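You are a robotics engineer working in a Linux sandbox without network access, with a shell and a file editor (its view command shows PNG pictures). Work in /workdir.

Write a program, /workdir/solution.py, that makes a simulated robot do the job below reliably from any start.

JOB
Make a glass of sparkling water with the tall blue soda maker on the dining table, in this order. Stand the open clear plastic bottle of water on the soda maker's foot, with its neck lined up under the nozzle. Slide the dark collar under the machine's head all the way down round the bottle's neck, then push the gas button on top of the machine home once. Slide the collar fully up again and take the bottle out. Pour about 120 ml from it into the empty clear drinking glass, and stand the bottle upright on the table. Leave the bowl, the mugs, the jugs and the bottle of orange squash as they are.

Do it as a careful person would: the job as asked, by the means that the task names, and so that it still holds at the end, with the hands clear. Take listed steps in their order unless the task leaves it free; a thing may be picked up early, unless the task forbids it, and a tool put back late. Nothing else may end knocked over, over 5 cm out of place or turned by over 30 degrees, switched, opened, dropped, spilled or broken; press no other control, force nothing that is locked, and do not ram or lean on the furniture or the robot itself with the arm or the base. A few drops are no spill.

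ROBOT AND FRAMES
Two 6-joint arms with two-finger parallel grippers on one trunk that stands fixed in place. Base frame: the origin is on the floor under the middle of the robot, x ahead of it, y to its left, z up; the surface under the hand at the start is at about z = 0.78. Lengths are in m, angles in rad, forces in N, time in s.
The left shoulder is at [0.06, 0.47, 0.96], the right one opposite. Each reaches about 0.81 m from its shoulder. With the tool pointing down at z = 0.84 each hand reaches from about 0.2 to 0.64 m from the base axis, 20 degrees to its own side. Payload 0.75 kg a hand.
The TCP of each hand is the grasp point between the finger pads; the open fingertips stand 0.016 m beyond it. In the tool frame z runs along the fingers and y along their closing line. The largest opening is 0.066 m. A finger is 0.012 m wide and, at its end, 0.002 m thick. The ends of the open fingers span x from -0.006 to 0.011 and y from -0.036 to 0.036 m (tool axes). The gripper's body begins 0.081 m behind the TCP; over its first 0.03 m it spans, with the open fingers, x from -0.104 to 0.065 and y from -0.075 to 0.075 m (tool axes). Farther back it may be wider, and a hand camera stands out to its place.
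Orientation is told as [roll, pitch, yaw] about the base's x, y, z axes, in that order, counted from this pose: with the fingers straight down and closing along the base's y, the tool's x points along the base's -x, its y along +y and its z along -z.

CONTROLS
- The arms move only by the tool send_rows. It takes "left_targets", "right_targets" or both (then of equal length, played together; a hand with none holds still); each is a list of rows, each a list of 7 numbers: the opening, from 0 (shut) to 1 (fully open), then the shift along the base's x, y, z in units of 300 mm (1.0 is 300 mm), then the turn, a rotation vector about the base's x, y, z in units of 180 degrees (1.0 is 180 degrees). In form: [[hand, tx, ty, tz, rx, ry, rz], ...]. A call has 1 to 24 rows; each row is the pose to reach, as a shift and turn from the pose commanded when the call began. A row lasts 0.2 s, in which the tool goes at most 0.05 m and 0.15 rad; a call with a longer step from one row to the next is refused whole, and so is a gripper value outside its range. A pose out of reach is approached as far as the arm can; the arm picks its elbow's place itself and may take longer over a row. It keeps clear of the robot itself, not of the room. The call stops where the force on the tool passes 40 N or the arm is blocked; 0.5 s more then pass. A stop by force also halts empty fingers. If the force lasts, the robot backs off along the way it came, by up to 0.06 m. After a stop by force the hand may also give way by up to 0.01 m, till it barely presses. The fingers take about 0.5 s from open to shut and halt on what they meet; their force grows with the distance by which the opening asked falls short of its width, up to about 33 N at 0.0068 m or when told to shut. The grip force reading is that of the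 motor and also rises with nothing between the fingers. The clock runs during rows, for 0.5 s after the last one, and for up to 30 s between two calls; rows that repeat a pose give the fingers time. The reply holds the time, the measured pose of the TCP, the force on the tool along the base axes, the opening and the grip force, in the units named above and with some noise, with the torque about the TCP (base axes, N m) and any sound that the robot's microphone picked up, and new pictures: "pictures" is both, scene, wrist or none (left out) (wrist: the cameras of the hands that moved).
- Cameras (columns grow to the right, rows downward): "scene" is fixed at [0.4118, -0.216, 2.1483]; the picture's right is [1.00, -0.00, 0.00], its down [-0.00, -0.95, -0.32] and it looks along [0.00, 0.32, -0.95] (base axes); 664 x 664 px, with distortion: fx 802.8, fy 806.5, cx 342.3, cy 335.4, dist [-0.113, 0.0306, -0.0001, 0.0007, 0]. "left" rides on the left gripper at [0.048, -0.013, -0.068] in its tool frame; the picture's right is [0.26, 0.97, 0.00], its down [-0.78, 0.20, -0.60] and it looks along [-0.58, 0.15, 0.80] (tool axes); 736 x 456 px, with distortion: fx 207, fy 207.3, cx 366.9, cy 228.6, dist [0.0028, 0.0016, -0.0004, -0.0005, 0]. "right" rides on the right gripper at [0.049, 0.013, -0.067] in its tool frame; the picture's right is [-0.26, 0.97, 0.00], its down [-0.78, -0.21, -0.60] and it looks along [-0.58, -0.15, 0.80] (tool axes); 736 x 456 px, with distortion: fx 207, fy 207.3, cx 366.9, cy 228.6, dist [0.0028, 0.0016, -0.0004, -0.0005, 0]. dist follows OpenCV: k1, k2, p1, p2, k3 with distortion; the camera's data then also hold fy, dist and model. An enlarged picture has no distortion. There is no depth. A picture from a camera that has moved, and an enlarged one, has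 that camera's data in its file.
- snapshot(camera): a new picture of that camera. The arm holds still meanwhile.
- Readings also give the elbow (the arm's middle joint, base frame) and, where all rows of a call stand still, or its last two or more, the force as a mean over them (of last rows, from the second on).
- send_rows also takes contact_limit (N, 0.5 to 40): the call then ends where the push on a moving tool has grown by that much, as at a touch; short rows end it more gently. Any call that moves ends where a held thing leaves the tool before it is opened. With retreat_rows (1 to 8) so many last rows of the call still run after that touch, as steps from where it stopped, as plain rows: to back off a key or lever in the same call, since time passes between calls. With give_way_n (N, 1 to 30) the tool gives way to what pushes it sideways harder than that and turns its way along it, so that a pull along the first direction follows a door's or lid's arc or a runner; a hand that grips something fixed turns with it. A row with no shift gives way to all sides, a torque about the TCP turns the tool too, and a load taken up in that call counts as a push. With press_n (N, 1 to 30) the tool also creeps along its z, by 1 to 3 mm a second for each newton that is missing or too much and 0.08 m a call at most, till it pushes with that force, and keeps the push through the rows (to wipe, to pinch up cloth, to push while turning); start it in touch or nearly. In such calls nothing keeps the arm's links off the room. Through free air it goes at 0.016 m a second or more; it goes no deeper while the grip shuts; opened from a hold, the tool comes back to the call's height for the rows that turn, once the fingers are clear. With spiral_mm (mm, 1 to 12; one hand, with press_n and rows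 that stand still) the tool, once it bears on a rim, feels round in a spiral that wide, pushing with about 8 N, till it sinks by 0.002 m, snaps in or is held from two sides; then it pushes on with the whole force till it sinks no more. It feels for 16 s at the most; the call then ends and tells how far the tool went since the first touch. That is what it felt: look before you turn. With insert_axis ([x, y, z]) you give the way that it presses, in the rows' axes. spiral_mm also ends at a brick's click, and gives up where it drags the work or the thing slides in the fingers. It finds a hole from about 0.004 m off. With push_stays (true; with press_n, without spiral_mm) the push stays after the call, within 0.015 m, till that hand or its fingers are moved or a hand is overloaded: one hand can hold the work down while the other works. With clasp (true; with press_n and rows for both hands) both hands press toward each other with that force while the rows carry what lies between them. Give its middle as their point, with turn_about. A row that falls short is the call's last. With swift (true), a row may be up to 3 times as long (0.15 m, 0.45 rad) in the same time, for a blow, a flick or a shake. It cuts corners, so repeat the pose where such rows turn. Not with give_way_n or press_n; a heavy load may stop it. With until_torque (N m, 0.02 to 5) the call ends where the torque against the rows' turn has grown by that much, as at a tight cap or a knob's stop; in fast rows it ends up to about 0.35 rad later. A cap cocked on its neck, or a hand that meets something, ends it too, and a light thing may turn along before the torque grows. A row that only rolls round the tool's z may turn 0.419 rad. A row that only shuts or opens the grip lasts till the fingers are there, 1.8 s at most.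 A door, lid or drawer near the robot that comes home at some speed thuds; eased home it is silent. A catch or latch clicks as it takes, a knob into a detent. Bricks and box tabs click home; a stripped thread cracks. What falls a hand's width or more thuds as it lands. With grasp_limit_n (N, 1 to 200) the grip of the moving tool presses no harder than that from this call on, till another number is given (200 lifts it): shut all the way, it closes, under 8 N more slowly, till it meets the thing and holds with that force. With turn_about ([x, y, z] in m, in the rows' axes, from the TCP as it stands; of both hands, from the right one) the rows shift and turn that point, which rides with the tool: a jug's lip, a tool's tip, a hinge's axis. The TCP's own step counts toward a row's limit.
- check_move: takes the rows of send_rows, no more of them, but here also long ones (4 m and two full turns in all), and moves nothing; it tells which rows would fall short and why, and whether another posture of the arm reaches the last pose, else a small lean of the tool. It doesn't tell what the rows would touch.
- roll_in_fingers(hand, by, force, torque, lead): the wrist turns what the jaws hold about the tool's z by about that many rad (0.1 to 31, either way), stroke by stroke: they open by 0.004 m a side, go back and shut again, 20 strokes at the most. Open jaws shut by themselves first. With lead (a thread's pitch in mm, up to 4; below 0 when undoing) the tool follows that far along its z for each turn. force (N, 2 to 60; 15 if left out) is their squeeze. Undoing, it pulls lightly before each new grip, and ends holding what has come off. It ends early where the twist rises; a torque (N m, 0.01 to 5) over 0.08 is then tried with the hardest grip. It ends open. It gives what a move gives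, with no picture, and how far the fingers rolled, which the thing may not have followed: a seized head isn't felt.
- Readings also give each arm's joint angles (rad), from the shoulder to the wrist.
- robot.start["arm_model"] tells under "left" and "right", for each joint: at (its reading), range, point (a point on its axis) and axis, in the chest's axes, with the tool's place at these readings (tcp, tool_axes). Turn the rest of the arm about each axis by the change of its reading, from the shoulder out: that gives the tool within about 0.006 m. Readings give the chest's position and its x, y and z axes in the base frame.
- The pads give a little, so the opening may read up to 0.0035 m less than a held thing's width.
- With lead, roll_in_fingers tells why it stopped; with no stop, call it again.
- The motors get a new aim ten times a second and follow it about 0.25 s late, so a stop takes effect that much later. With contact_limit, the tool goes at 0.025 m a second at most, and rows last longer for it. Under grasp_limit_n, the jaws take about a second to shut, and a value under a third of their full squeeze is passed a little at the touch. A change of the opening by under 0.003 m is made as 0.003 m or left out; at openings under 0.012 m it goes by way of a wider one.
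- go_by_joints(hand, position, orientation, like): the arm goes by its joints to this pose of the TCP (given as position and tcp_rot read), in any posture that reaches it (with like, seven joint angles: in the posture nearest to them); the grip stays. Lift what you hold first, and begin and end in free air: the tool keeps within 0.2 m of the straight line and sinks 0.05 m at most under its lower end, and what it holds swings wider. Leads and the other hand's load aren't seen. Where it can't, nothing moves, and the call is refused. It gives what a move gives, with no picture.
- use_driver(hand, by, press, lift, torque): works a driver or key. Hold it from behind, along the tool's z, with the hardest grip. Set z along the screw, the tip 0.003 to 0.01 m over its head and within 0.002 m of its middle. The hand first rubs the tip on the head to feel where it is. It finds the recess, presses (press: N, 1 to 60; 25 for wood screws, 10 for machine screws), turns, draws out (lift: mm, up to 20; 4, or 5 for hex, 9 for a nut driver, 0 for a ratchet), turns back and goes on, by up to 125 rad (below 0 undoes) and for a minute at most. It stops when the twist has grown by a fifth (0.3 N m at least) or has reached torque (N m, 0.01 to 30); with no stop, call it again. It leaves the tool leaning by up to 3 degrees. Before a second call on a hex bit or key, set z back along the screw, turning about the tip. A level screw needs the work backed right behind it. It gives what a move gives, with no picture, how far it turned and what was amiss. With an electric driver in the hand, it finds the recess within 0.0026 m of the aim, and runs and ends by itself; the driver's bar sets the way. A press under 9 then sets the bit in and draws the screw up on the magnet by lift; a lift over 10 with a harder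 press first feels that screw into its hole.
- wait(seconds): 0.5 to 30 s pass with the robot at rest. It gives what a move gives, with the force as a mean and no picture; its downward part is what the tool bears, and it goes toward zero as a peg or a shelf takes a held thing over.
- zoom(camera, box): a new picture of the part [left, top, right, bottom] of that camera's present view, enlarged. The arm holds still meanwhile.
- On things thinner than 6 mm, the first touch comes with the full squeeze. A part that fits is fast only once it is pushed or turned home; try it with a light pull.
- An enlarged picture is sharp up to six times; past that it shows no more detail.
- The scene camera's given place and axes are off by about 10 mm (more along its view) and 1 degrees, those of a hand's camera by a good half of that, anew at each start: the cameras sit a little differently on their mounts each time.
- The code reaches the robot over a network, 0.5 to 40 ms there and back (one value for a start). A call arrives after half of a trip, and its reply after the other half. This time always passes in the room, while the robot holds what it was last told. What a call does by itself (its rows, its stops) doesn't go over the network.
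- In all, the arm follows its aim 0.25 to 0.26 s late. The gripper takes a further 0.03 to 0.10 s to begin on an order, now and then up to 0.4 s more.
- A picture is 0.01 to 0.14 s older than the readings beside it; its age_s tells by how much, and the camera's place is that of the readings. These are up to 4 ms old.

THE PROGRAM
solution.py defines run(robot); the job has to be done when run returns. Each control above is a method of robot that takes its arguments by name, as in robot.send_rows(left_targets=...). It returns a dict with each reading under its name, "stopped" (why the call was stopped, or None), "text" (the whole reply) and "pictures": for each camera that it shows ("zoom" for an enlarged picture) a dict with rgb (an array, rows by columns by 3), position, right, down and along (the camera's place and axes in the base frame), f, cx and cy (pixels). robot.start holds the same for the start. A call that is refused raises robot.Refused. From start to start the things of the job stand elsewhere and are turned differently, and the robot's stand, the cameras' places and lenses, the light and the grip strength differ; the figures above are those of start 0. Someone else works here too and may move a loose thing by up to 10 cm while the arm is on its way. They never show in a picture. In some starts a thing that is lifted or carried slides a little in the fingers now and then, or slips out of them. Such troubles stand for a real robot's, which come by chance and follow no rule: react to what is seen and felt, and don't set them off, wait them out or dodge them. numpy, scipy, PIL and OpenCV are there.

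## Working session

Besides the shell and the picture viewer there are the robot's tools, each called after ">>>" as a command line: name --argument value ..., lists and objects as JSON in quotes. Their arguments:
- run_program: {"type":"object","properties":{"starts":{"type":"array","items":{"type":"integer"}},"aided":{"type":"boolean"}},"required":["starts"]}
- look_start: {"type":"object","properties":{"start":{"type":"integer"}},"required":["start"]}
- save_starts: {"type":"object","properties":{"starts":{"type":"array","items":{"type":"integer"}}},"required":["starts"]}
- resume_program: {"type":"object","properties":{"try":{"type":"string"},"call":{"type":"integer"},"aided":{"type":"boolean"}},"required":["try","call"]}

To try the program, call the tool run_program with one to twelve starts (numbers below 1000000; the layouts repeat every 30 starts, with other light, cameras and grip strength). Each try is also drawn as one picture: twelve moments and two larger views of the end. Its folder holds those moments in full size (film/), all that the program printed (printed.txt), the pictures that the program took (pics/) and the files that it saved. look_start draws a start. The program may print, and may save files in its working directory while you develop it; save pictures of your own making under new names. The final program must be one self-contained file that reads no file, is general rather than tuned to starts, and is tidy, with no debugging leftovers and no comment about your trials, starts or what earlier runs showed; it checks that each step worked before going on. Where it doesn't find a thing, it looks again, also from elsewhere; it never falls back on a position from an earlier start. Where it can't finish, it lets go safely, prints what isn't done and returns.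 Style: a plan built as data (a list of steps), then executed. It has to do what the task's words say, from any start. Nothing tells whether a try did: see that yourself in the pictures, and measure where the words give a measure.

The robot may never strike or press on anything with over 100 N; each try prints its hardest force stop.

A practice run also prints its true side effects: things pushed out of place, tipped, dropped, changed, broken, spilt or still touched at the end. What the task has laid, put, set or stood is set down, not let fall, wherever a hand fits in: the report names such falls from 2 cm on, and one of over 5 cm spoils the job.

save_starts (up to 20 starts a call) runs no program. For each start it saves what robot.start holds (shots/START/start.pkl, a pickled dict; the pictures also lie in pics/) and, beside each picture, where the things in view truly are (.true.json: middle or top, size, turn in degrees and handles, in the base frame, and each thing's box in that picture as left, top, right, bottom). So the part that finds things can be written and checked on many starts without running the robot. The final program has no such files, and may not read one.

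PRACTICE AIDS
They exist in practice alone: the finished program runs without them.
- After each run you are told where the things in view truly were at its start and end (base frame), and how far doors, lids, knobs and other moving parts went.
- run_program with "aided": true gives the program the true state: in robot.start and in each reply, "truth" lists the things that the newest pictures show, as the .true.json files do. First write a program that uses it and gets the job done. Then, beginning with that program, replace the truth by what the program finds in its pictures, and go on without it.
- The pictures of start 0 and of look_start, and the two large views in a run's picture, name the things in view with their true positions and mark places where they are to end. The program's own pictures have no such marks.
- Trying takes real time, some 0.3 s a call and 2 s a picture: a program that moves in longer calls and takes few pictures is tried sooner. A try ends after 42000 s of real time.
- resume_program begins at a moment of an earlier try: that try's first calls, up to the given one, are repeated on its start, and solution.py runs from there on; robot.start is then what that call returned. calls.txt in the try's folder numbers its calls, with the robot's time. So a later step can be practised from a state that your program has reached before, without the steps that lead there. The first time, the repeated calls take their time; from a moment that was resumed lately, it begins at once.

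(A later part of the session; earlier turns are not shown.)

```bash
cd /workdir; cat parts/a_geom.py parts/c_arm.py
```

```text
"""Makes a glass of sparkling water with the soda maker.

The left arm does the work. The right arm fetches the bottle if it stands far
off, and watches the level in the glass. Models of the fingers, the soda maker,
the bottle and the glass are fitted to edges in the pictures. For each arm, a
Kalman filter holds their places together with the errors of the cameras and of
the arm's readings. PLAN, at the end, lists the steps. Lengths are in m, angles
in rad, volumes in ml.
"""
from collections import namedtuple

import cv2
import numpy as np
from scipy.spatial import ConvexHull
from scipy.spatial.transform import Rotation

UP = np.array([0.0, 0.0, 1.0])
TABLE = 0.78
FINGERS_DOWN = np.diag([-1.0, 1.0, -1.0])
deg = np.radians

# The soda maker: origin on the table under the nozzle, x towards its back.
Box = namedtuple("Box", "low high round")
FOOT = Box((-0.08, -0.065, 0.0), (0.1504, 0.065, 0.015), 0.0072)
COLUMN = Box((0.0643, -0.0532, 0.01), (0.1463, 0.0532, 0.40), 0.0264)
HEAD = Box((-0.0402, -0.0502, 0.353), (0.1457, 0.0502, 0.452), 0.0177)
TAB = Box((-0.065, -0.0175, 0.339), (-0.027, 0.0175, 0.3455), 0.001)
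TAB_GRIP = np.array([-0.044, 0.0, 0.342])  # for the fingertips: just clear of the head
COLLAR_RADIUS, COLLAR_FOOT, COLLAR_TRAVEL = 0.0295, 0.328, 0.095
NOZZLE_RADIUS, NOZZLE_TIP = 0.003, 0.2565
BUTTON, BUTTON_RADIUS = np.array([0.02, 0.0, 0.459]), 0.0177
DISPLAY_HALF_WIDTH, DISPLAY_LOW, DISPLAY_HIGH = 0.0253, 0.3975, 0.414

# Turned shapes, as (radius, height) from the base up. The bottle's origin is
# the point in its neck that the fingers close on.
NECK = 0.213
BOTTLE = ((0.0383, -NECK), (0.0383, 0.150 - NECK), (0.0185, 0.204 - NECK), (0.0181, 0.228 - NECK))
BOTTLE_RING = (0.0384, 0.150 - NECK)
GLASS = ((0.0285, 0.0), (0.035, 0.095))
GLASS_INSIDE = ((0.0266, 0.005), (0.0328, 0.095))

# Edges of a finger in tool axes (y counted outwards from its pad), each with
# the side on which the air lies.
FINGER_EDGES = (
    ((0.0001, -0.0002, 0.0157), (-0.0178, 0.0046, -0.035), (0, -1, 0)),
    ((0.0001, -0.0002, 0.0157), (0.0075, -0.0001, 0.0159), (0, -1, 0)),
    ((0.00996, 0.0022, 0.015), (0.01545, 0.0137, -0.012), (1, 0, 0)),
)
FINGER_HULL = ConvexHull([(-0.001, -0.001, 0.017), (0.009, -0.001, 0.017), (0.011, 0.003, 0.016),
                          (0.022, 0.034, -0.035), (-0.036, 0.005, -0.085), (-0.036, 0.045, -0.085),
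                          (0.026, 0.005, -0.085), (0.027, 0.045, -0.085)]).equations
FINGERTIP = np.array([0.0075, 0.0, 0.016])  # the corner that pushes the button
RAIL = Box((-0.03, -0.1, -0.1), (0.0, 0.1, -0.052), 0.0)
WRIST = Box((-0.06, -0.055, -0.3), (0.075, 0.055, -0.052), 0.0)


class Failed(Exception):
    """A step could not be done."""


# ---------------------------------------------------------------- geometry

def turn(vector):
    return cv2.Rodrigues(np.asarray(vector, float))[0]


def turn_between(a, b):
    """Rotation vector, in base axes, that takes orientation a to b."""
    return Rotation.from_matrix(b @ a.T).as_rotvec()


def unit(v):
    return v / (np.linalg.norm(v, axis=-1, keepdims=True) + 1e-12)


def flat(v):
    """Length over the table."""
    return np.hypot(v[..., 0], v[..., 1])


def gap_to(box, points):
    """Distance over the table from points to a box."""
    return flat(points - np.clip(points, box.low, box.high))


def squared_up(axes):
    u, _, vt = np.linalg.svd(np.array(axes, float).T)
    return u @ vt


def direction(heading):
    return np.array([np.cos(heading), np.sin(heading), 0.0])


def heading_of(v):
    return np.arctan2(v[1], v[0])


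def attitude(heading, pitch=0.0, roll=0.0):
    """Tool axes for fingers along a heading, pitched down from level.

    With no roll the camera is underneath and the fingers close sideways.
    """
    return (turn(heading * UP) @ turn([0, pitch - np.pi / 2, 0])
            @ FINGERS_DOWN @ turn(roll * UP))


class Pose(namedtuple("Pose", "p R")):
    """A place and axes."""

    def __matmul__(self, other):
        return Pose(self.p + self.R @ other.p, self.R @ other.R)

    def inverse(self):
        return Pose(-self.R.T @ self.p, self.R.T)

    def place(self, points):
        return np.asarray(points) @ self.R.T + self.p

    def nudged(self, twist):
        return Pose(self.p + twist[:3], turn(twist[3:]) @ self.R)

    def shifted(self, shift):
        return Pose(self.p + shift, self.R)

    def twist_to(self, other):
        return np.r_[other.p - self.p, turn_between(self.R, other.R)]


def standing(x, y, height=0.0):
    return Pose(np.array([x, y, TABLE + height]), np.eye(3))


def tool_reading(reply, side):
    axes = Rotation.from_euler("xyz", reply[f"{side}_tcp_rot"]).as_matrix()
    return Pose(np.array(reply[f"{side}_position"], float), axes @ FINGERS_DOWN)


# Ways to reach a pose: the joints that move, and the weight of each part of the miss.
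Mode = namedtuple("Mode", "joints weights")
FREELY = Mode((1, 1, 1, 1, 1, 1), (1, 1, 1, 0.3, 0.3, 0.3))
IN_PLANE = Mode((1, 1, 1, 0, 1, 1), (1, 1, 1, 0.3, 0.3, 0))  # no forearm roll, any heading
BY_FOREARM = Mode((1, 0, 1, 0, 1, 0), (1, 1, 1, 0, 0, 0))    # the shoulder rests, any pitch


class Linkage:
    """Kinematics of an arm, over its six moving joints."""

    def __init__(self, start, side):
        self.side, self.outwards, model = side, {"left": 1, "right": -1}[side], start["arm_model"][side]
        chest = Pose(np.array(start["chest position"]), squared_up(start["chest axes"]))
        self.moving = np.flatnonzero(np.ptp(model["range"], axis=1) > 0)
        self.rest = np.array(model["at"])[self.moving]
        self.limits = np.array(model["range"])[self.moving]
        self.points = chest.place(model["point"])[self.moving]
        self.axes = unit(np.array(model["axis"])[self.moving]) @ chest.R.T
        self.tool = chest @ Pose(np.array(model["tcp"]), squared_up(model["tool_axes"]))
        self.shoulder = self.points[1]

    def joints(self, reply):
        return np.array(reply[f"{self.side}_joint angles"])[self.moving]

    def forward(self, q):
        """The tool's pose and its Jacobian."""
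        link, points, axes = Pose(np.zeros(3), np.eye(3)), [], []
        for point, axis, angle in zip(self.points, self.axes, q - self.rest):
            points.append(link.place(point))
            axes.append(link.R @ axis)
            swing = turn(axis * angle)
            link = link @ Pose(point - swing @ point, swing)
        tool = link @ self.tool
        return tool, np.vstack([np.cross(axes, tool.p - points).T, np.transpose(axes)])

    def solve(self, goal, q, mode=FREELY):
        """Joint angles near q for a pose, and how far they miss it."""
        weights = np.array(mode.weights)
        for _ in range(80):
            tool, jacobian = self.forward(q)
            if mode is IN_PLANE:
                veer = heading_of(tool.R[:, 2]) - heading_of(goal.R[:, 2])
                goal = Pose(goal.p, turn(veer * UP) @ goal.R)
            miss, jacobian = tool.twist_to(goal) * weights, jacobian * np.outer(weights, mode.joints)
            if np.linalg.norm(miss) < 1e-4:
                break
            step = jacobian.T @ np.linalg.solve(jacobian @ jacobian.T + 2e-4 * np.eye(6), miss)
            q = np.clip(q + step / max(1.0, np.abs(step).max() / 0.3), *self.limits.T)
        return q, np.linalg.norm(miss)

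    def heading_to(self, point):
        return heading_of(point - self.shoulder)

    def reach_to(self, points):
        return flat(points - self.shoulder)


# ---------------------------------------------------------------- outlines

class Outline(namedtuple("Outline", "points along outward kind")):
    """Points on the edges that a thing shows, and what kind of edge each is."""

    def only(self, keep):
        return Outline(*(part[keep] for part in self))


def joined(outlines):
    return Outline(*map(np.concatenate, zip(*outlines)))


def line(a, b, outward, kind, spacing):
    a, b = np.asarray(a, float), np.asarray(b, float)
    n = max(2, int(np.linalg.norm(b - a) / spacing))
    points = a + np.outer((np.arange(n) + 0.5) / n, b - a)
    return Outline(points, np.tile(unit(b - a), (n, 1)),
                   np.tile(np.asarray(outward, float), (n, 1)), np.full(n, kind))


def circle(radius, height, kind, lean=0.0, count=48):
    angles = np.arange(count) * 2 * np.pi / count
    radial = np.c_[np.cos(angles), np.sin(angles), np.zeros(count)]
    return Outline(radius * radial + height * UP, np.cross(UP, radial),
                   radial + lean * UP, np.full(count, kind))


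def box_outline(box, eye, kind, spacing):
    low, high = np.add(box.low, box.round), np.subtract(box.high, box.round)
    edges = []
    for a, b, c in ((0, 1, 2), (1, 2, 0), (2, 0, 1)):
        for side_b, side_c in ((-1, -1), (-1, 1), (1, -1), (1, 1)):
            start = low.copy()
            start[b], start[c] = (high if side_b > 0 else low)[b], (high if side_c > 0 else low)[c]
            end = start.copy()
            end[a] = high[a]
            sight = (eye - start)[[b, c]]
            spread = np.arccos(min(1.0, box.round / np.linalg.norm(sight)))
            for angle in heading_of(sight) + spread * np.array([-1, 1]):
                normal = np.zeros(3)
                normal[b], normal[c] = np.cos(angle), np.sin(angle)
                if normal[b] * side_b >= 0 and normal[c] * side_c >= 0:
                    bulge = box.round * normal
                    edges.append(line(start + bulge, end + bulge, normal, kind, spacing))
    return joined(edges)


def flank_outline(profile, eye, kind, spacing):
    """The straight side edges of a turned shape."""
    edges = [circle(0, 0, kind).only(slice(0))]
    for (r0, z0), (r1, z1) in zip(profile, profile[1:]):
        reach = (r0 + (r1 - r0) / (z1 - z0) * (eye[2] - z0)) / np.hypot(eye[0], eye[1])
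        if abs(reach) < 1:
            for side in (-1, 1):
                radial = direction(heading_of(eye) + side * np.arccos(reach))
                edges.append(line(r0 * radial + z0 * UP, r1 * radial + z1 * UP, radial, kind, spacing))
    return joined(edges)


def turned_outline(profile, eye, kind, spacing):
    """Side edges, and the arcs where a face seen meets a face turned away."""
    edges = [flank_outline(profile, eye, kind, spacing)]
    corners = np.array([(0, profile[0][1]), *profile, (0, profile[-1][1])])
    runs = unit(np.diff(corners, axis=0))
    for (radius, height), below, above in zip(profile, runs, runs[1:]):
        if below[0] * above[1] - below[1] * above[0] > 0:
            lean = -(below[0] + above[0]) / (below[1] + above[1])
            arc = circle(radius, height, kind, lean, int(2 * np.pi * radius / spacing))
            sight = eye - arc.points
            out, up = (sight[:, :2] * arc.outward[:, :2]).sum(1), sight[:, 2]
            edges.append(arc.only((out * below[1] - up * below[0]) * (out * above[1] - up * above[0]) < 0))
    return joined(edges)


def crosses(planes, points, eye, reach=1.0):
    """Whether the sight lines meet a convex body, up to reach times the points' distance."""
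    start, rate = planes[:, :3] @ eye + planes[:, 3], (points - eye) @ planes[:, :3].T + 1e-12
    enter = np.where(rate < 0, -start / rate, 0).max(1)
    leave = np.where(rate > 0, -start / rate, reach).min(1)
    return np.maximum(enter, 0) < np.minimum(leave, reach)


def box_planes(box):
    margin = 0.25 * box.round
    return np.r_[np.c_[-np.eye(3), np.add(box.low, margin)], np.c_[np.eye(3), np.subtract(margin, box.high)]]


def behind_fingers(points, eye, opening):
    """Whether the gripper hides these points; all is given in tool axes."""
    pad = np.array([0, opening / 2, 0])
    hidden = [crosses(FINGER_HULL, points * mirror - pad, eye * mirror - pad) for mirror in ((1, 1, 1), (1, -1, 1))]
    return np.any(hidden, axis=0) | crosses(box_planes(RAIL), points, eye)


def machine_outline(eye):
    body, edges = (FOOT, COLUMN, HEAD), []
    for box in body:
        edge = box_outline(box, eye, "blue", 0.006)
        covered = [crosses(box_planes(other), edge.points, eye, 9.0) for other in body if other is not box]
        edges.append(edge.only(~np.any(covered, axis=0)))
    if eye[2] > BUTTON[2] + 0.05:
        rim = circle(BUTTON_RADIUS, 0.0, "pale", count=24)
        rim = rim._replace(points=rim.points + BUTTON)
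        edges.append(rim.only(rim.outward @ (eye - BUTTON) < 0))
    if (HEAD.low[0] - eye[0]) > 0.3 * np.linalg.norm(eye - (HEAD.low[0], 0, DISPLAY_LOW)):
        x, y = HEAD.low[0], DISPLAY_HALF_WIDTH
        for side, z in ((-1, DISPLAY_LOW), (1, DISPLAY_HIGH)):
            edges.append(line((x, -y, z), (x, y, z), side * UP, "pale", 0.005))
            edges.append(line((x, side * y, DISPLAY_LOW), (x, side * y, DISPLAY_HIGH), (0, side, 0), "pale", 0.005))
    return joined(edges)


def collar_outline(eye):
    nozzle = ((NOZZLE_RADIUS, NOZZLE_TIP), (NOZZLE_RADIUS, COLLAR_FOOT - 0.02))
    tab = box_outline(TAB, eye, "dark", 0.002)
    return joined([tab.only(tab.points[:, 0] < -COLLAR_RADIUS - 0.003),
                   flank_outline(nozzle, eye, "any", 0.005)])


def bottle_outline(eye):
    """From the side, glancing light makes the bottle's wall seem thinner than from above."""
    swell = (0.0011 * (eye[2] > 0.5), 0)
    return joined([turned_outline(np.add(BOTTLE, swell), eye, "clear", 0.004),
                   circle(*np.add(BOTTLE_RING, swell), "ring")])


def glass_outline(eye):
    """From above the glass shows its rim; from the side, its mirroring floor."""
    rim = circle(GLASS[-1][0] - 0.0012, GLASS[-1][1], "rim", count=96)
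    floor = circle(*GLASS_INSIDE[0], "faint")
    return joined([flank_outline(GLASS, eye, "faint", 0.004), rim if eye[2] > 0.6 * flat(eye) else floor])


def fingers_outline(opening):
    edges = []
    for side in (-1, 1):
        mirror, pad = np.array([1, side, 1]), np.array([0, side * opening / 2, 0])
        edges += [line(mirror * a + pad, mirror * b + pad, mirror * air, "dark", 0.002)
                  for a, b, air in FINGER_EDGES]
    return joined(edges)


# ---------------------------------------------------------------- the arm

class Arm:
    """Moves a hand to true poses, allowing for sag, friction and the readings' errors.

    A joint trails its aim by one lag when it turns down and by another when it
    turns up. Both follow from its lever on the hand; the rest is learnt on the way.
    """

    BIAS = np.array([0, 0.0265, 0, 0, 0, 0])
    SAG = np.array([0, 0.0745, 0.010, 0.038, 0.038, 0])         # per m of lever
    BOTTLE_SAG = np.array([0, 0.022, 0.013, 0.012, 0.012, 0])   # per m of lever
    FRICTION = np.array([0.003, 0.001, 0.0075, 0.003, 0.0045, 0.003])
    DRAG = np.array([0, 0.035, 0, 0, 0, 0])                     # friction per m of lever

    def __init__(self, robot, links, belief):
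        self.robot, self.links, self.belief, self.side = robot, links, belief, links.side
        self.grip, self.clicks, self.strained, self.reading = 1.0, 0, False, None
        self.note(robot.start)
        self.aim, self.trim = self.reading.joints, np.zeros((2, 6))

    def note(self, reply):
        tool, joints = tool_reading(reply, self.side), self.links.joints(reply)
        if self.reading is not None:
            moved = np.abs(joints - self.reading.joints).max()
            self.belief.loosen("joints", min(0.001 + 0.03 * moved, 0.015))
            self.clicks += "click" in reply["text"]
        rest = self.links.forward(joints)[0].inverse() @ tool
        self.reply, self.reading = reply, Reading(tool, joints, rest, reply[f"{self.side}_opening"])

    @property
    def pose(self):
        return self.belief.pose("hand", self.reading)

    @property
    def joints(self):
        return self.reading.joints + self.belief.x[self.belief.slot["joints"]]

    @property
    def holding(self):
        return self.belief.parent.get("bottle") == "hand"

    @property
    def force(self):
        return np.array(self.reply[f"{self.side}_ft_force"])

    def solve(self, goal, q, mode=IN_PLANE):
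        q, miss = self.links.solve(goal @ self.reading.rest.inverse(), q, mode)
        if miss > 0.003:
            raise Failed("a place is out of reach")
        return q

    # ---- lags

    def lags(self, q):
        """How far the aim leads each joint as it turns down, and as it turns up."""
        lever = self.links.forward(q)[1][2]
        middle = self.BIAS + (self.SAG + self.holding * self.BOTTLE_SAG) * lever
        return middle + np.outer((-1, 1), self.FRICTION + self.DRAG * np.abs(lever)) + self.trim

    def learn(self, fell=False, rose=False):
        """A joint that has just turned shows one of its lags; any other stands between the two."""
        low, high = self.lags(self.reading.joints)
        lag = self.aim - self.reading.joints
        fell, rose = fell | (lag < low), rose | (lag > high)
        self.trim = self.trim + [fell * (lag - low), rose * (lag - high)]
        widened = self.trim[1] - self.trim[0]
        excess = widened - np.clip(widened, -self.FRICTION - 0.005 * (self.DRAG > 0), 0.008)
        self.trim = self.trim + [excess * rose, -excess * ~rose]

    # ---- commands

    def send(self, aim, reply):
        self.note(reply)
        self.aim = aim
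        if reply["stopped"] or "out of reach" in reply["text"]:
            self.aim, self.trim = self.reading.joints, np.zeros((2, 6))
            raise Failed(reply["stopped"] or "a place is out of reach")

    def play(self, aims):
        """Sends one row for each set of joint angles."""
        for first in range(0, len(aims), 20):
            batch, origin = aims[first:first + 20], self.links.forward(self.aim)[0]
            twists = [origin.twist_to(self.links.forward(q)[0]) for q in batch]
            rows = [[self.grip, *map(float, np.r_[t[:3] / 0.3, t[3:] / np.pi])] for t in twists]
            self.send(batch[-1], self.robot.send_rows(**{f"{self.side}_targets": rows}))

    def paced(self, path, pace):
        """Points along a path, up to pace apart, easing in and out."""
        poses = [self.links.forward(q)[0] for q in path]
        twists = np.array([a.twist_to(b) for a, b in zip(poses, poses[1:])])
        cost = np.maximum(np.linalg.norm(twists[:, :3], axis=1), np.linalg.norm(twists[:, 3:], axis=1) / 3.3)
        cost = np.r_[0, np.cumsum(cost + 1e-9)]
        steps = np.arange(int(cost[-1] / pace) + 2)
        speeds = np.minimum(1, 0.5 * (1 + np.minimum(steps, steps[::-1])))
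        marks = np.cumsum(speeds) / speeds.sum() * cost[-1]
        return np.column_stack([np.interp(marks, cost, joint) for joint in np.transpose(path)])

    def travel(self, path, pace, free=True):
        """Follows a path of true joint angles; a joint's slack is taken up before it turns."""
        before = self.reading.joints
        path = np.array(path) + (before - self.joints)
        low, high = self.lags(before)
        slack, aims = (self.aim - before - low) / (high - low), [self.aim]
        slack, self.strained = np.clip(slack, *((0.3, 0.7) if self.strained else (0, 1))), False
        for here, there in zip(path, path[1:]):
            slack = np.where(there - here > 0.0007, np.maximum(slack, 0.92), slack)
            slack = np.where(there - here < -0.0007, np.minimum(slack, 0.08), slack)
            aims += [q + (self.lags(q) * [1 - slack, slack]).sum(0) for q in (here, there)]
        self.play(self.paced(aims, pace))
        if free:
            moved, last = self.reading.joints - before, path[-1] - path[-2]
            self.learn((moved < -0.004) & (last < 0), (moved > 0.004) & (last > 0))

    def swing(self, q):
        """Takes the empty hand to a posture, joint by joint."""
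        aim = q + self.lags(q).mean(0) - self.trim.mean(0) + self.reading.joints - self.joints
        goal, like = self.links.forward(aim)[0] @ self.reading.rest, np.zeros(7)
        like[self.links.moving] = aim
        angles = Rotation.from_matrix(goal.R @ FINGERS_DOWN).as_euler("xyz")
        self.send(aim, self.robot.go_by_joints(hand=self.side, position=goal.p.tolist(),
                                               orientation=angles.tolist(), like=like.tolist()))
        self.trim, self.strained = np.zeros((2, 6)), False
        self.learn()

    def move(self, goal, pace=0.025, mode=IN_PLANE, free=True):
        """Goes straight to a pose."""
        start, path = self.pose, [self.joints]
        twist = start.twist_to(goal)
        count = 1 + int(max(np.linalg.norm(twist[:3]) / 0.02, np.linalg.norm(twist[3:]) / 0.08))
        for part in np.arange(1, count + 1) / count:
            path.append(self.solve(start.nudged(part * twist), path[-1], mode))
        self.travel(path, pace, free)

    def settle(self, goal, within=0.001, tries=5):
        """Takes out what sag and friction leave of the way to a pose."""
        for _ in range(tries):
            miss = self.pose.twist_to(self.links.forward(self.solve(goal, self.joints))[0] @ self.reading.rest)
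            if np.linalg.norm(miss[:3]) < within and np.linalg.norm(miss[3:]) < 8 * within:
                break
            self.move(goal, 0.015)

    def glide(self, goal, stride=0.025):
        """Goes straight to a pose in short strides, each of which corrects the last."""
        start = self.pose
        twist = start.twist_to(goal)
        count = 1 + int(np.linalg.norm(twist[:3]) / stride)
        for part in np.arange(1, count + 1) / count:
            self.move(start.nudged(part * twist), 0.015)

    def nudge(self, twist, pace, mode):
        """Moves the aim on from where it is, wherever the hand may have got to."""
        goal = self.links.forward(self.aim)[0].nudged(twist)
        self.play(self.paced([self.aim, self.links.solve(goal, self.aim, mode)[0]], pace))

    def push(self, shift, mode=IN_PLANE):
        """Presses on by a shift; tells whether the hand followed."""
        if not self.strained:
            self.move(self.pose.shifted(0.002 * unit(shift)), 0.01, free=False)
        before, self.strained = self.pose.p, True
        self.nudge(np.r_[shift, 0, 0, 0], 0.006, mode)
        return (self.pose.p - before) @ shift > 0.3 * shift @ shift

    def set_grip(self, grip):
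        """Stops pressing, if the arm does, and then moves the fingers."""
        if self.strained:
            self.travel([self.joints] * 2, 0.015, free=False)
        if grip != self.grip:
            self.grip = grip
            self.play([self.aim] * 4)

    def wait(self, seconds):
        self.note(self.robot.wait(seconds=seconds))

    # ---- poses

    def level(self, point, pitch=0.0, roll=0.0):
        """The hand at a point, with the fingers pointing away from the shoulder."""
        return Pose(np.array(point, float), attitude(self.links.heading_to(point), pitch, roll))

    def short_of(self, pose, distance):
        """A pose drawn back towards the shoulder, as far as the arm can fold."""
        room = self.links.reach_to(pose.p) - 0.31
        return pose.shifted(-np.clip(room, 0, distance) * direction(heading_of(pose.R[:, 2])))

    def rise(self, heading=None, pitch=deg(4)):
        """Folds the arm, with the hand above the bottle and clear of the soda maker."""
        heading = self.links.heading_to(self.pose.p) if heading is None else heading
        point = self.links.shoulder + 0.34 * direction(heading) + (0.16 + 0.05 * pitch) * UP
        folded = np.array([-self.links.outwards * heading, -0.3, 2.5, 0, pitch - 0.7, 0])
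        self.swing(self.solve(self.level(point, pitch), folded))

    def park(self):
        """Takes the hand out of the other arm's way and out of the scene camera's."""
        self.rise()
        self.rise(self.links.outwards * deg(30))

    def go(self, goal):
        """Takes the empty hand to a pose; where it has to swing or tip, it rises first."""
        heading = self.links.heading_to(goal.p)
        if abs(heading - self.links.heading_to(self.pose.p)) > deg(10) or self.pose.R[2, 2] < -0.3:
            self.rise()
            self.rise(heading)
        self.move(goal)
```

```bash
cd /workdir; cat parts/e_job.py
```

```text
# ---------------------------------------------------------------- the job

class Job:
    """The steps. Each checks its result, and can be begun again after recover()."""

    CARRY = 0.025         # the bottle's base over the table: just clear of the foot
    SEATED = 0.005        # the most by which the neck may be off the nozzle
    SETTLING = 0.0015     # how much farther in the bottle ends as it is let go
    AJAR = 0.4            # the fingers' opening for the collar's tab
    WEDGED = 0.0105       # the opening at which the tab lies too much askew between the fingers
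    PRISING = deg(-6)     # the fingers' pitch for lifting the tab
    SHOULDER_LAG = 0.052  # beyond this lag the shoulder's motor is near its limit
    LIFTING_REACH = 0.65  # farther out, the shoulder may be too weak to lift the bottle

    def __init__(self, robot, side, helper=None):
        self.helper = helper
        self.links = Linkage(robot.start, side)
        self.belief = Belief(self.links)
        self.arm = Arm(robot, self.links, self.belief)
        self.eyes = Eyes(robot, self.arm, self.belief)
        self.pouring = helper and Pouring(self)
        self.gassed = False

    # ---- places

    @property
    def machine(self):
        return self.belief.pose("machine")

    @property
    def seat(self):
        return self.machine.place(FOOT.high[2] * UP)

    @property
    def base(self):
        """The middle of the bottle's base."""
        return self.belief.pose("bottle", self.arm.reading).place(-NECK * UP)

    @property
    def dropped(self):
        """How far the collar is below its top."""
        return np.clip(-self.belief.local("collar").p[2], 0, COLLAR_TRAVEL)

    def room(self, points):
        """The gap between a bottle at these points and the glass or the soda maker's foot."""
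        to_glass = flat(points - self.belief.pose("glass").p) - GLASS[-1][0]
        return np.minimum(to_glass, gap_to(FOOT, self.machine.inverse().place(points))) - BOTTLE[0][0]

    def strip(self):
        """Points all over the strip of table in front of the soda maker."""
        grid = np.meshgrid(np.arange(-0.24, -0.05, 0.01), np.arange(-0.4, 0.3, 0.01), [0.0])
        points = self.machine.place(np.stack(grid, -1).reshape(-1, 3))
        return points[self.links.reach_to(points) > 0.31]

    def free_spot(self, near, gap):
        spots = self.strip()
        cramped = np.maximum(0.4 - self.links.reach_to(spots), 0)
        return spots[(flat(spots - near) + 2 * cramped + 10 * np.maximum(gap - self.room(spots), 0)).argmin()]

    def gate(self):
        """The point beside the foot from which the bottle goes in under the nozzle."""
        angles = deg(np.arange(-30, 61, 5))
        ways = np.array([np.linspace(self.seat, self.machine.place(-0.16 * direction(a)), 12) for a in angles])
        to_glass = flat(ways - self.belief.pose("glass").p).min(1)
        return ways[(np.minimum(to_glass, 0.11) - 0.01 * np.abs(angles - deg(30))).argmax(), -1]

    def get_bearings(self, other=None):
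        """Finds the soda maker; the places of the bottle and the glass may come from the other arm."""
        self.belief.observe(self.eyes.latest[self.arm.side], "fingers", 0.5)
        self.eyes.find_machine()
        for name in ("bottle", "glass") if other else ():
            placed = other.machine.inverse() @ other.belief.pose(name, other.arm.reading)
            self.belief.put(name, placed, [0.003, 0.003, 3e-4, 1e-3, 1e-3, 1e-3], "machine")

    # ---- handling the bottle

    def upright_at(self, base):
        """The hand's pose that has the held bottle upright, with its base at a point."""
        held, neck = self.belief.local("bottle"), base + NECK * UP
        axes = self.arm.level(neck).R
        axes = turn(np.cross(axes @ held.R[:, 2], UP)) @ axes
        return Pose(neck - axes @ held.p, axes)

    def hovering_at(self, point):
        """The same, with the base clear of the foot and the mouth clear of the nozzle."""
        height = np.interp(flat(point - self.seat), (0.03, 0.08), (FOOT.high[2] + 0.0065, self.CARRY))
        return self.upright_at(np.r_[point[:2], TABLE + height])

    def see_hold(self):
        """Sees how the bottle hangs in the fingers."""
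        self.belief.loosen("bottle", [0.006, 0.0003, 0.002, 0, 0.015, 0.015])
        return self.eyes.look("bottle")

    def check_hold(self, lowest=0.009):
        if self.arm.reading.opening < 0.028:
            raise Failed("the bottle has slipped out")
        seen, (down, _, out) = self.see_hold(), self.belief.local("bottle").p
        if not (seen and -0.006 < down < lowest and -0.012 < out < 0.007):
            raise Failed("the bottle has slid in the fingers")

    def reach_neck(self):
        """Brings the open fingers round the bottle's neck, looking on the way whether it is still there."""
        arm, eyes = self.arm, self.eyes
        on_table = not eyes.on_foot(self.base)

        def neck(distance):
            return arm.short_of(arm.level(self.base + NECK * UP), distance)

        def halt(distance):
            arm.settle(neck(distance), distance / 50)
            before = self.base
            if on_table and eyes.locate("bottle") and flat(self.base - before) > 0.03:
                raise Failed("the bottle has been moved")

        def confirm(doubt):
            self.belief.loosen("bottle", [doubt, doubt, doubt / 3, 0, 0, 0])
            eyes.confirm("bottle", 0.45)

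        if on_table:
            eyes.find("bottle")
            self.fetch()
        arm.go(neck(0.16))
        arm.set_grip(1)
        halt(0.16)
        eyes.look("bottle", 0.6)
        halt(0.07)
        confirm(0.008)
        arm.glide(neck(0.035))
        confirm(0.005)
        arm.glide(neck(0))
        confirm(0.003)
        arm.settle(neck(0), 0.0015)

    def pick_up(self):
        arm, belief = self.arm, self.belief
        if arm.holding:
            return
        self.reach_neck()
        arm.set_grip(0)
        if not 0.031 < arm.reading.opening < 0.041:
            raise Failed("the fingers missed the bottle's neck")
        held = arm.pose.inverse() @ belief.pose("bottle")
        belief.put("bottle", Pose(held.p * (1, 0, 1), held.R), [0.002, 0.001, 0.002, 1e-3, 0.02, 0.02], "hand")
        belief.loosen("joints", 0.01)
        arm.move(self.hovering_at(self.base), 0.008, free=False)
        self.check_hold()

    def fetch(self):
        """Has the other arm bring the bottle nearer, if it stands too far out and nearer to that arm."""
        helper = self.helper
        if not helper or self.links.reach_to(self.base) < max(self.LIFTING_REACH, helper.links.reach_to(self.base)):
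            return
        self.arm.park()
        try:
            helper.get_bearings(self)
            helper.arm.rise(helper.links.heading_to(helper.seat))
            helper.eyes.confirm("machine")
            helper.pick_up()
            spot = helper.free_spot(np.array([self.seat[0] - 0.2, 0, TABLE]), 0.05)
            helper.carry(spot)
            helper.set_down(spot, 0.008)
        except Failed:
            helper.recover()
            raise
        finally:
            helper.arm.park()
        self.eyes.find("bottle")

    def carry(self, goal):
        """Carries the bottle low over the table, round the glass and the foot."""
        if flat(self.base - self.seat) < 0.06:
            self.shift(self.gate())
        self.arm.settle(self.hovering_at(self.base), 0.003, tries=2)
        start, turns = self.base, np.vstack([self.strip(), (self.base + goal) / 2])
        legs = np.concatenate([np.linspace(start, turns, 20), np.linspace(turns, goal, 20)])
        crowding = np.maximum(0.035 - self.room(legs), 0)
        via = turns[(flat(turns - start) + flat(goal - turns) + 10 * (crowding.max(0) + crowding.mean(0))).argmin()]
        straight = flat(via - start) + flat(goal - via) < flat(goal - start) + 0.002
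        for point in (goal,) if straight else (via, goal):
            for stop in np.linspace(self.base, point, 2 + int(flat(point - self.base) / 0.12))[1:]:
                self.arm.move(self.hovering_at(stop), 0.015)
                self.check_hold()

    def shift(self, goal):
        """Moves the bottle between the foot and the nozzle, which leave it little play."""
        self.arm.settle(self.hovering_at(self.base), 0.002, tries=3)
        self.check_hold()
        for stop in np.linspace(self.base, goal, 2 + int(flat(goal - self.base) / 0.025))[1:]:
            self.arm.move(self.hovering_at(stop), 0.015)
            self.check_hold()
            self.arm.settle(self.hovering_at(stop), 0.003, tries=1)

    def set_down(self, spot, within):
        """Lowers the bottle till the hand sinks no more, lets go and backs off."""
        arm = self.arm
        for _ in range(4):
            middle = self.belief.pose("bottle", arm.reading).place(-NECK / 2 * UP)
            miss = spot + (NECK / 2 + 0.006) * UP - middle
            if flat(miss) < within and abs(miss[2]) < 0.003:
                break
            arm.settle(arm.pose.shifted(miss), within, tries=2)
            self.see_hold()
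        arm.move(arm.pose.shifted((spot + 0.002 * UP - self.base)[2] * UP), 0.005, free=False)
        base, stalls = self.base, 0
        for _ in range(16):
            base, stalls = (self.base, 0) if arm.push(-0.004 * UP) else (base, stalls + 1)
            if stalls >= (2 if (base - spot)[2] < 0.005 else 4):
                break
        self.let_go(base, 0.004)

    def let_go(self, base, doubt):
        arm = self.arm
        self.belief.stand("bottle", self.eyes.resting("bottle", base), doubt)
        self.belief.loosen("joints", 0.01)
        arm.set_grip(1)
        arm.glide(arm.short_of(arm.pose, 0.06), 0.03)
        self.eyes.look("bottle")
        arm.move(arm.short_of(arm.pose, 0.1))

    # ---- handling the collar

    def tab(self, pitch=0.0):
        """The hand's pose with one finger over the collar's tab and one under it."""
        tips = self.arm.level(self.machine.place(TAB_GRIP - self.dropped * UP), pitch, deg(90))
        return self.arm.short_of(tips, FINGERTIP[2])

    def grip_tab(self, pitch):
        arm, eyes = self.arm, self.eyes
        arm.go(arm.short_of(self.tab(pitch), 0.1))
        arm.set_grip(self.AJAR)
        eyes.confirm("collar")
        arm.settle(arm.short_of(self.tab(pitch), 0.045), 0.0015)
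        eyes.confirm("collar")
        arm.glide(self.tab(pitch), 0.016)
        arm.settle(self.tab(pitch), 0.0015)
        arm.set_grip(0)
        if not 0.003 < arm.reading.opening < self.WEDGED:
            raise Failed("the fingers missed the collar's tab")

    def follow_tab(self, raised=0.0):
        """Notes the collar's place from the hand's, less what the soda maker's front has risen."""
        depth = np.clip(TABLE + raised + TAB_GRIP[2] - self.arm.pose.p[2], 0, COLLAR_TRAVEL)
        self.belief.put("collar", Pose(-depth * UP, np.eye(3)), [1e-4, 1e-4, 0.005, 1e-4, 1e-4, 1e-4], "machine")

    def drive_tab(self, drop):
        """Presses the gripped tab straight up or down; tells whether the hand got to the end of the travel."""
        arm, gripped, stalled = self.arm, self.arm.pose.p, False
        way = -1 if drop else 1
        for _ in range(30):
            went = way * (arm.pose.p - gripped)[2]
            left = way * (TABLE + TAB_GRIP[2] - drop - arm.pose.p[2])
            if (stalled and left < 0.004 and went > 0.0025) or left < -0.006:
                return True
            if abs(arm.force[2]) > 35 or arm.reading.opening > self.WEDGED:
                break
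            aside = 0.3 * (gripped - arm.pose.p) + 0.0003 * (arm.force - np.clip(arm.force, -12, 12))
            loaded = (arm.reading.joints - arm.aim)[1] > self.SHOULDER_LAG
            stalled = not arm.push(np.r_[aside[:2], way * (0.01 if left > 0.02 else 0.005)],
                                   BY_FOREARM if loaded else IN_PLANE)
            self.follow_tab()
        return False

    def lift_tab(self):
        """Lifts in strokes, as a stiff collar would tip the soda maker over backwards.

        Pointing a little upwards, the fingers bear on the tab close to the collar. After
        each stroke the hand sees how far the machine has tipped, and lets it down again.
        """
        for _ in range(8):
            ended, upright = self.drive_tab(0.0), self.belief.saved()
            self.belief.loosen("machine", [0.005, 0.005, 0.005, 0.03, 0.05, 0.03])
            self.eyes.look()
            raised = max(0, -self.machine.R[2, 0]) * (FOOT.high[0] - TAB_GRIP[0])
            self.belief.restore(upright)
            self.follow_tab(raised)
            self.arm.move(self.tab(self.PRISING), 0.01, free=False)
            if ended and self.dropped < 0.003:
                break

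    # ---- steps

    def survey(self):
        self.get_bearings()
        self.arm.rise(self.links.outwards * deg(30))
        self.eyes.find("bottle")
        self.eyes.find("glass")
        self.arm.rise(self.links.heading_to(self.seat))
        self.eyes.confirm("machine")

    def seat_bottle(self):
        self.pick_up()
        if flat(self.base - self.seat) > 0.08:
            self.eyes.locate("glass")
            self.carry(self.gate())
            self.eyes.confirm("machine")
        self.shift(self.seat)
        self.set_down(self.seat - self.SETTLING * self.machine.R[:, 0], 0.001)
        if flat(self.base - self.seat) > self.SEATED:
            raise Failed("the bottle's neck is not under the nozzle")

    def slide_collar(self, drop):
        """Slides the collar till it is that far below its top."""
        arm, belief = self.arm, self.belief
        if drop and self.dropped < 0.005:
            arm.go(arm.short_of(self.tab(), 0.1))
            if not self.eyes.look("bottle") or flat(self.base - self.seat) > 2 * self.SEATED:
                self.seat_bottle()
        seated = self.machine.inverse() @ belief.pose("bottle")
        belief.put("bottle", seated, [0.003, 0.003, 3e-4, 1e-3, 1e-3, 1e-3], "machine")
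        self.grip_tab(0.0 if drop else self.PRISING)
        if drop:
            self.drive_tab(drop)
        else:
            self.lift_tab()
        belief.loosen("machine", [0.005, 0.005, 0, 0, 0, 0.03])
        belief.loosen("joints", 0.01)
        arm.set_grip(self.AJAR)
        arm.glide(arm.short_of(self.tab(), 0.065), 0.035)
        self.eyes.recheck_machine()
        self.eyes.confirm("collar")
        if abs(self.dropped - drop) > 0.003:
            raise Failed("the collar is not at its stop")
        arm.move(arm.short_of(self.tab(), 0.11))

    def push_button(self):
        """Pushes with the shut fingertips till the button clicks, and home from there."""
        if self.gassed:
            return
        arm = self.arm

        def over(height):
            pitch = np.interp(height, (0.022, 0.045), deg([27, 20]))  # flatter, the hand reaches higher
            hand = arm.level(self.machine.place(BUTTON + height * UP), pitch)
            return hand.shifted(-hand.R @ FINGERTIP)

        arm.go(arm.short_of(arm.level(self.seat + 0.385 * UP), 0.19))
        arm.set_grip(0)
        arm.swing(arm.solve(arm.short_of(over(0.045), 0.14), arm.joints))
        self.eyes.confirm("machine")
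        clicks = arm.clicks
        try:
            arm.move(over(0.035))
            self.eyes.look()
            arm.settle(over(0.022), 0.003)
            for _ in range(25):
                if arm.clicks > clicks or arm.force[2] > 35 or arm.pose.p[2] < over(-0.014).p[2]:
                    break
                arm.push(-0.004 * UP)
            if arm.clicks == clicks:
                raise Failed("the gas button did not click")
            arm.push(-0.009 * UP)
            arm.wait(1.5)
        finally:
            self.gassed = arm.clicks > clicks
            arm.move(over(0.045))
            arm.move(arm.short_of(over(0.045), 0.14))
            arm.rise()

    def watch_glass(self):
        self.pouring.prepare()

    def take_out(self):
        self.pick_up()
        if self.room(self.base) < 0:
            self.shift(self.gate())

    def pour(self, volume):
        self.pouring.run(volume)

    def stand_bottle(self):
        if self.arm.holding or self.room(self.base) < 0 or not self.eyes.locate("bottle"):
            self.pick_up()
            spot = self.free_spot(self.base, 0.05)
            self.carry(spot)
            self.set_down(spot, 0.005)
        self.arm.park()
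        self.eyes.find("bottle")

    def recover(self):
        """Puts down what is held, draws the hand back and looks whether the soda maker is still there."""
        arm = self.arm
        if "glass" not in self.belief.home:
            return
        if arm.holding and arm.reading.opening < 0.028:
            self.let_go(self.base, 0.01)
        elif arm.holding:
            front = self.machine.place(np.linspace((0, 0, FOOT.high[2]), (-0.045, 0, FOOT.high[2]), 10))
            spots = np.vstack([front, self.free_spot(self.base, 0.015)])
            spot = spots[flat(spots - self.base).argmin()]
            if flat(spot - self.base) > 0.008:
                arm.glide(self.hovering_at(self.base))
                arm.glide(self.hovering_at(spot))
            self.set_down(spot, 0.01)
        else:
            arm.set_grip(1)
            arm.move(arm.short_of(arm.pose, 0.16))
        arm.park()
        self.belief.loosen("machine", [0.008, 0.008, 0, 0, 0, 0.04])
        self.eyes.recheck_machine()
        if not self.eyes.locate("bottle"):
            self.belief.stand("bottle", self.eyes.resting("bottle", self.base), 0.01)
        arm.rise(self.links.heading_to(self.seat))
        self.eyes.look()
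```

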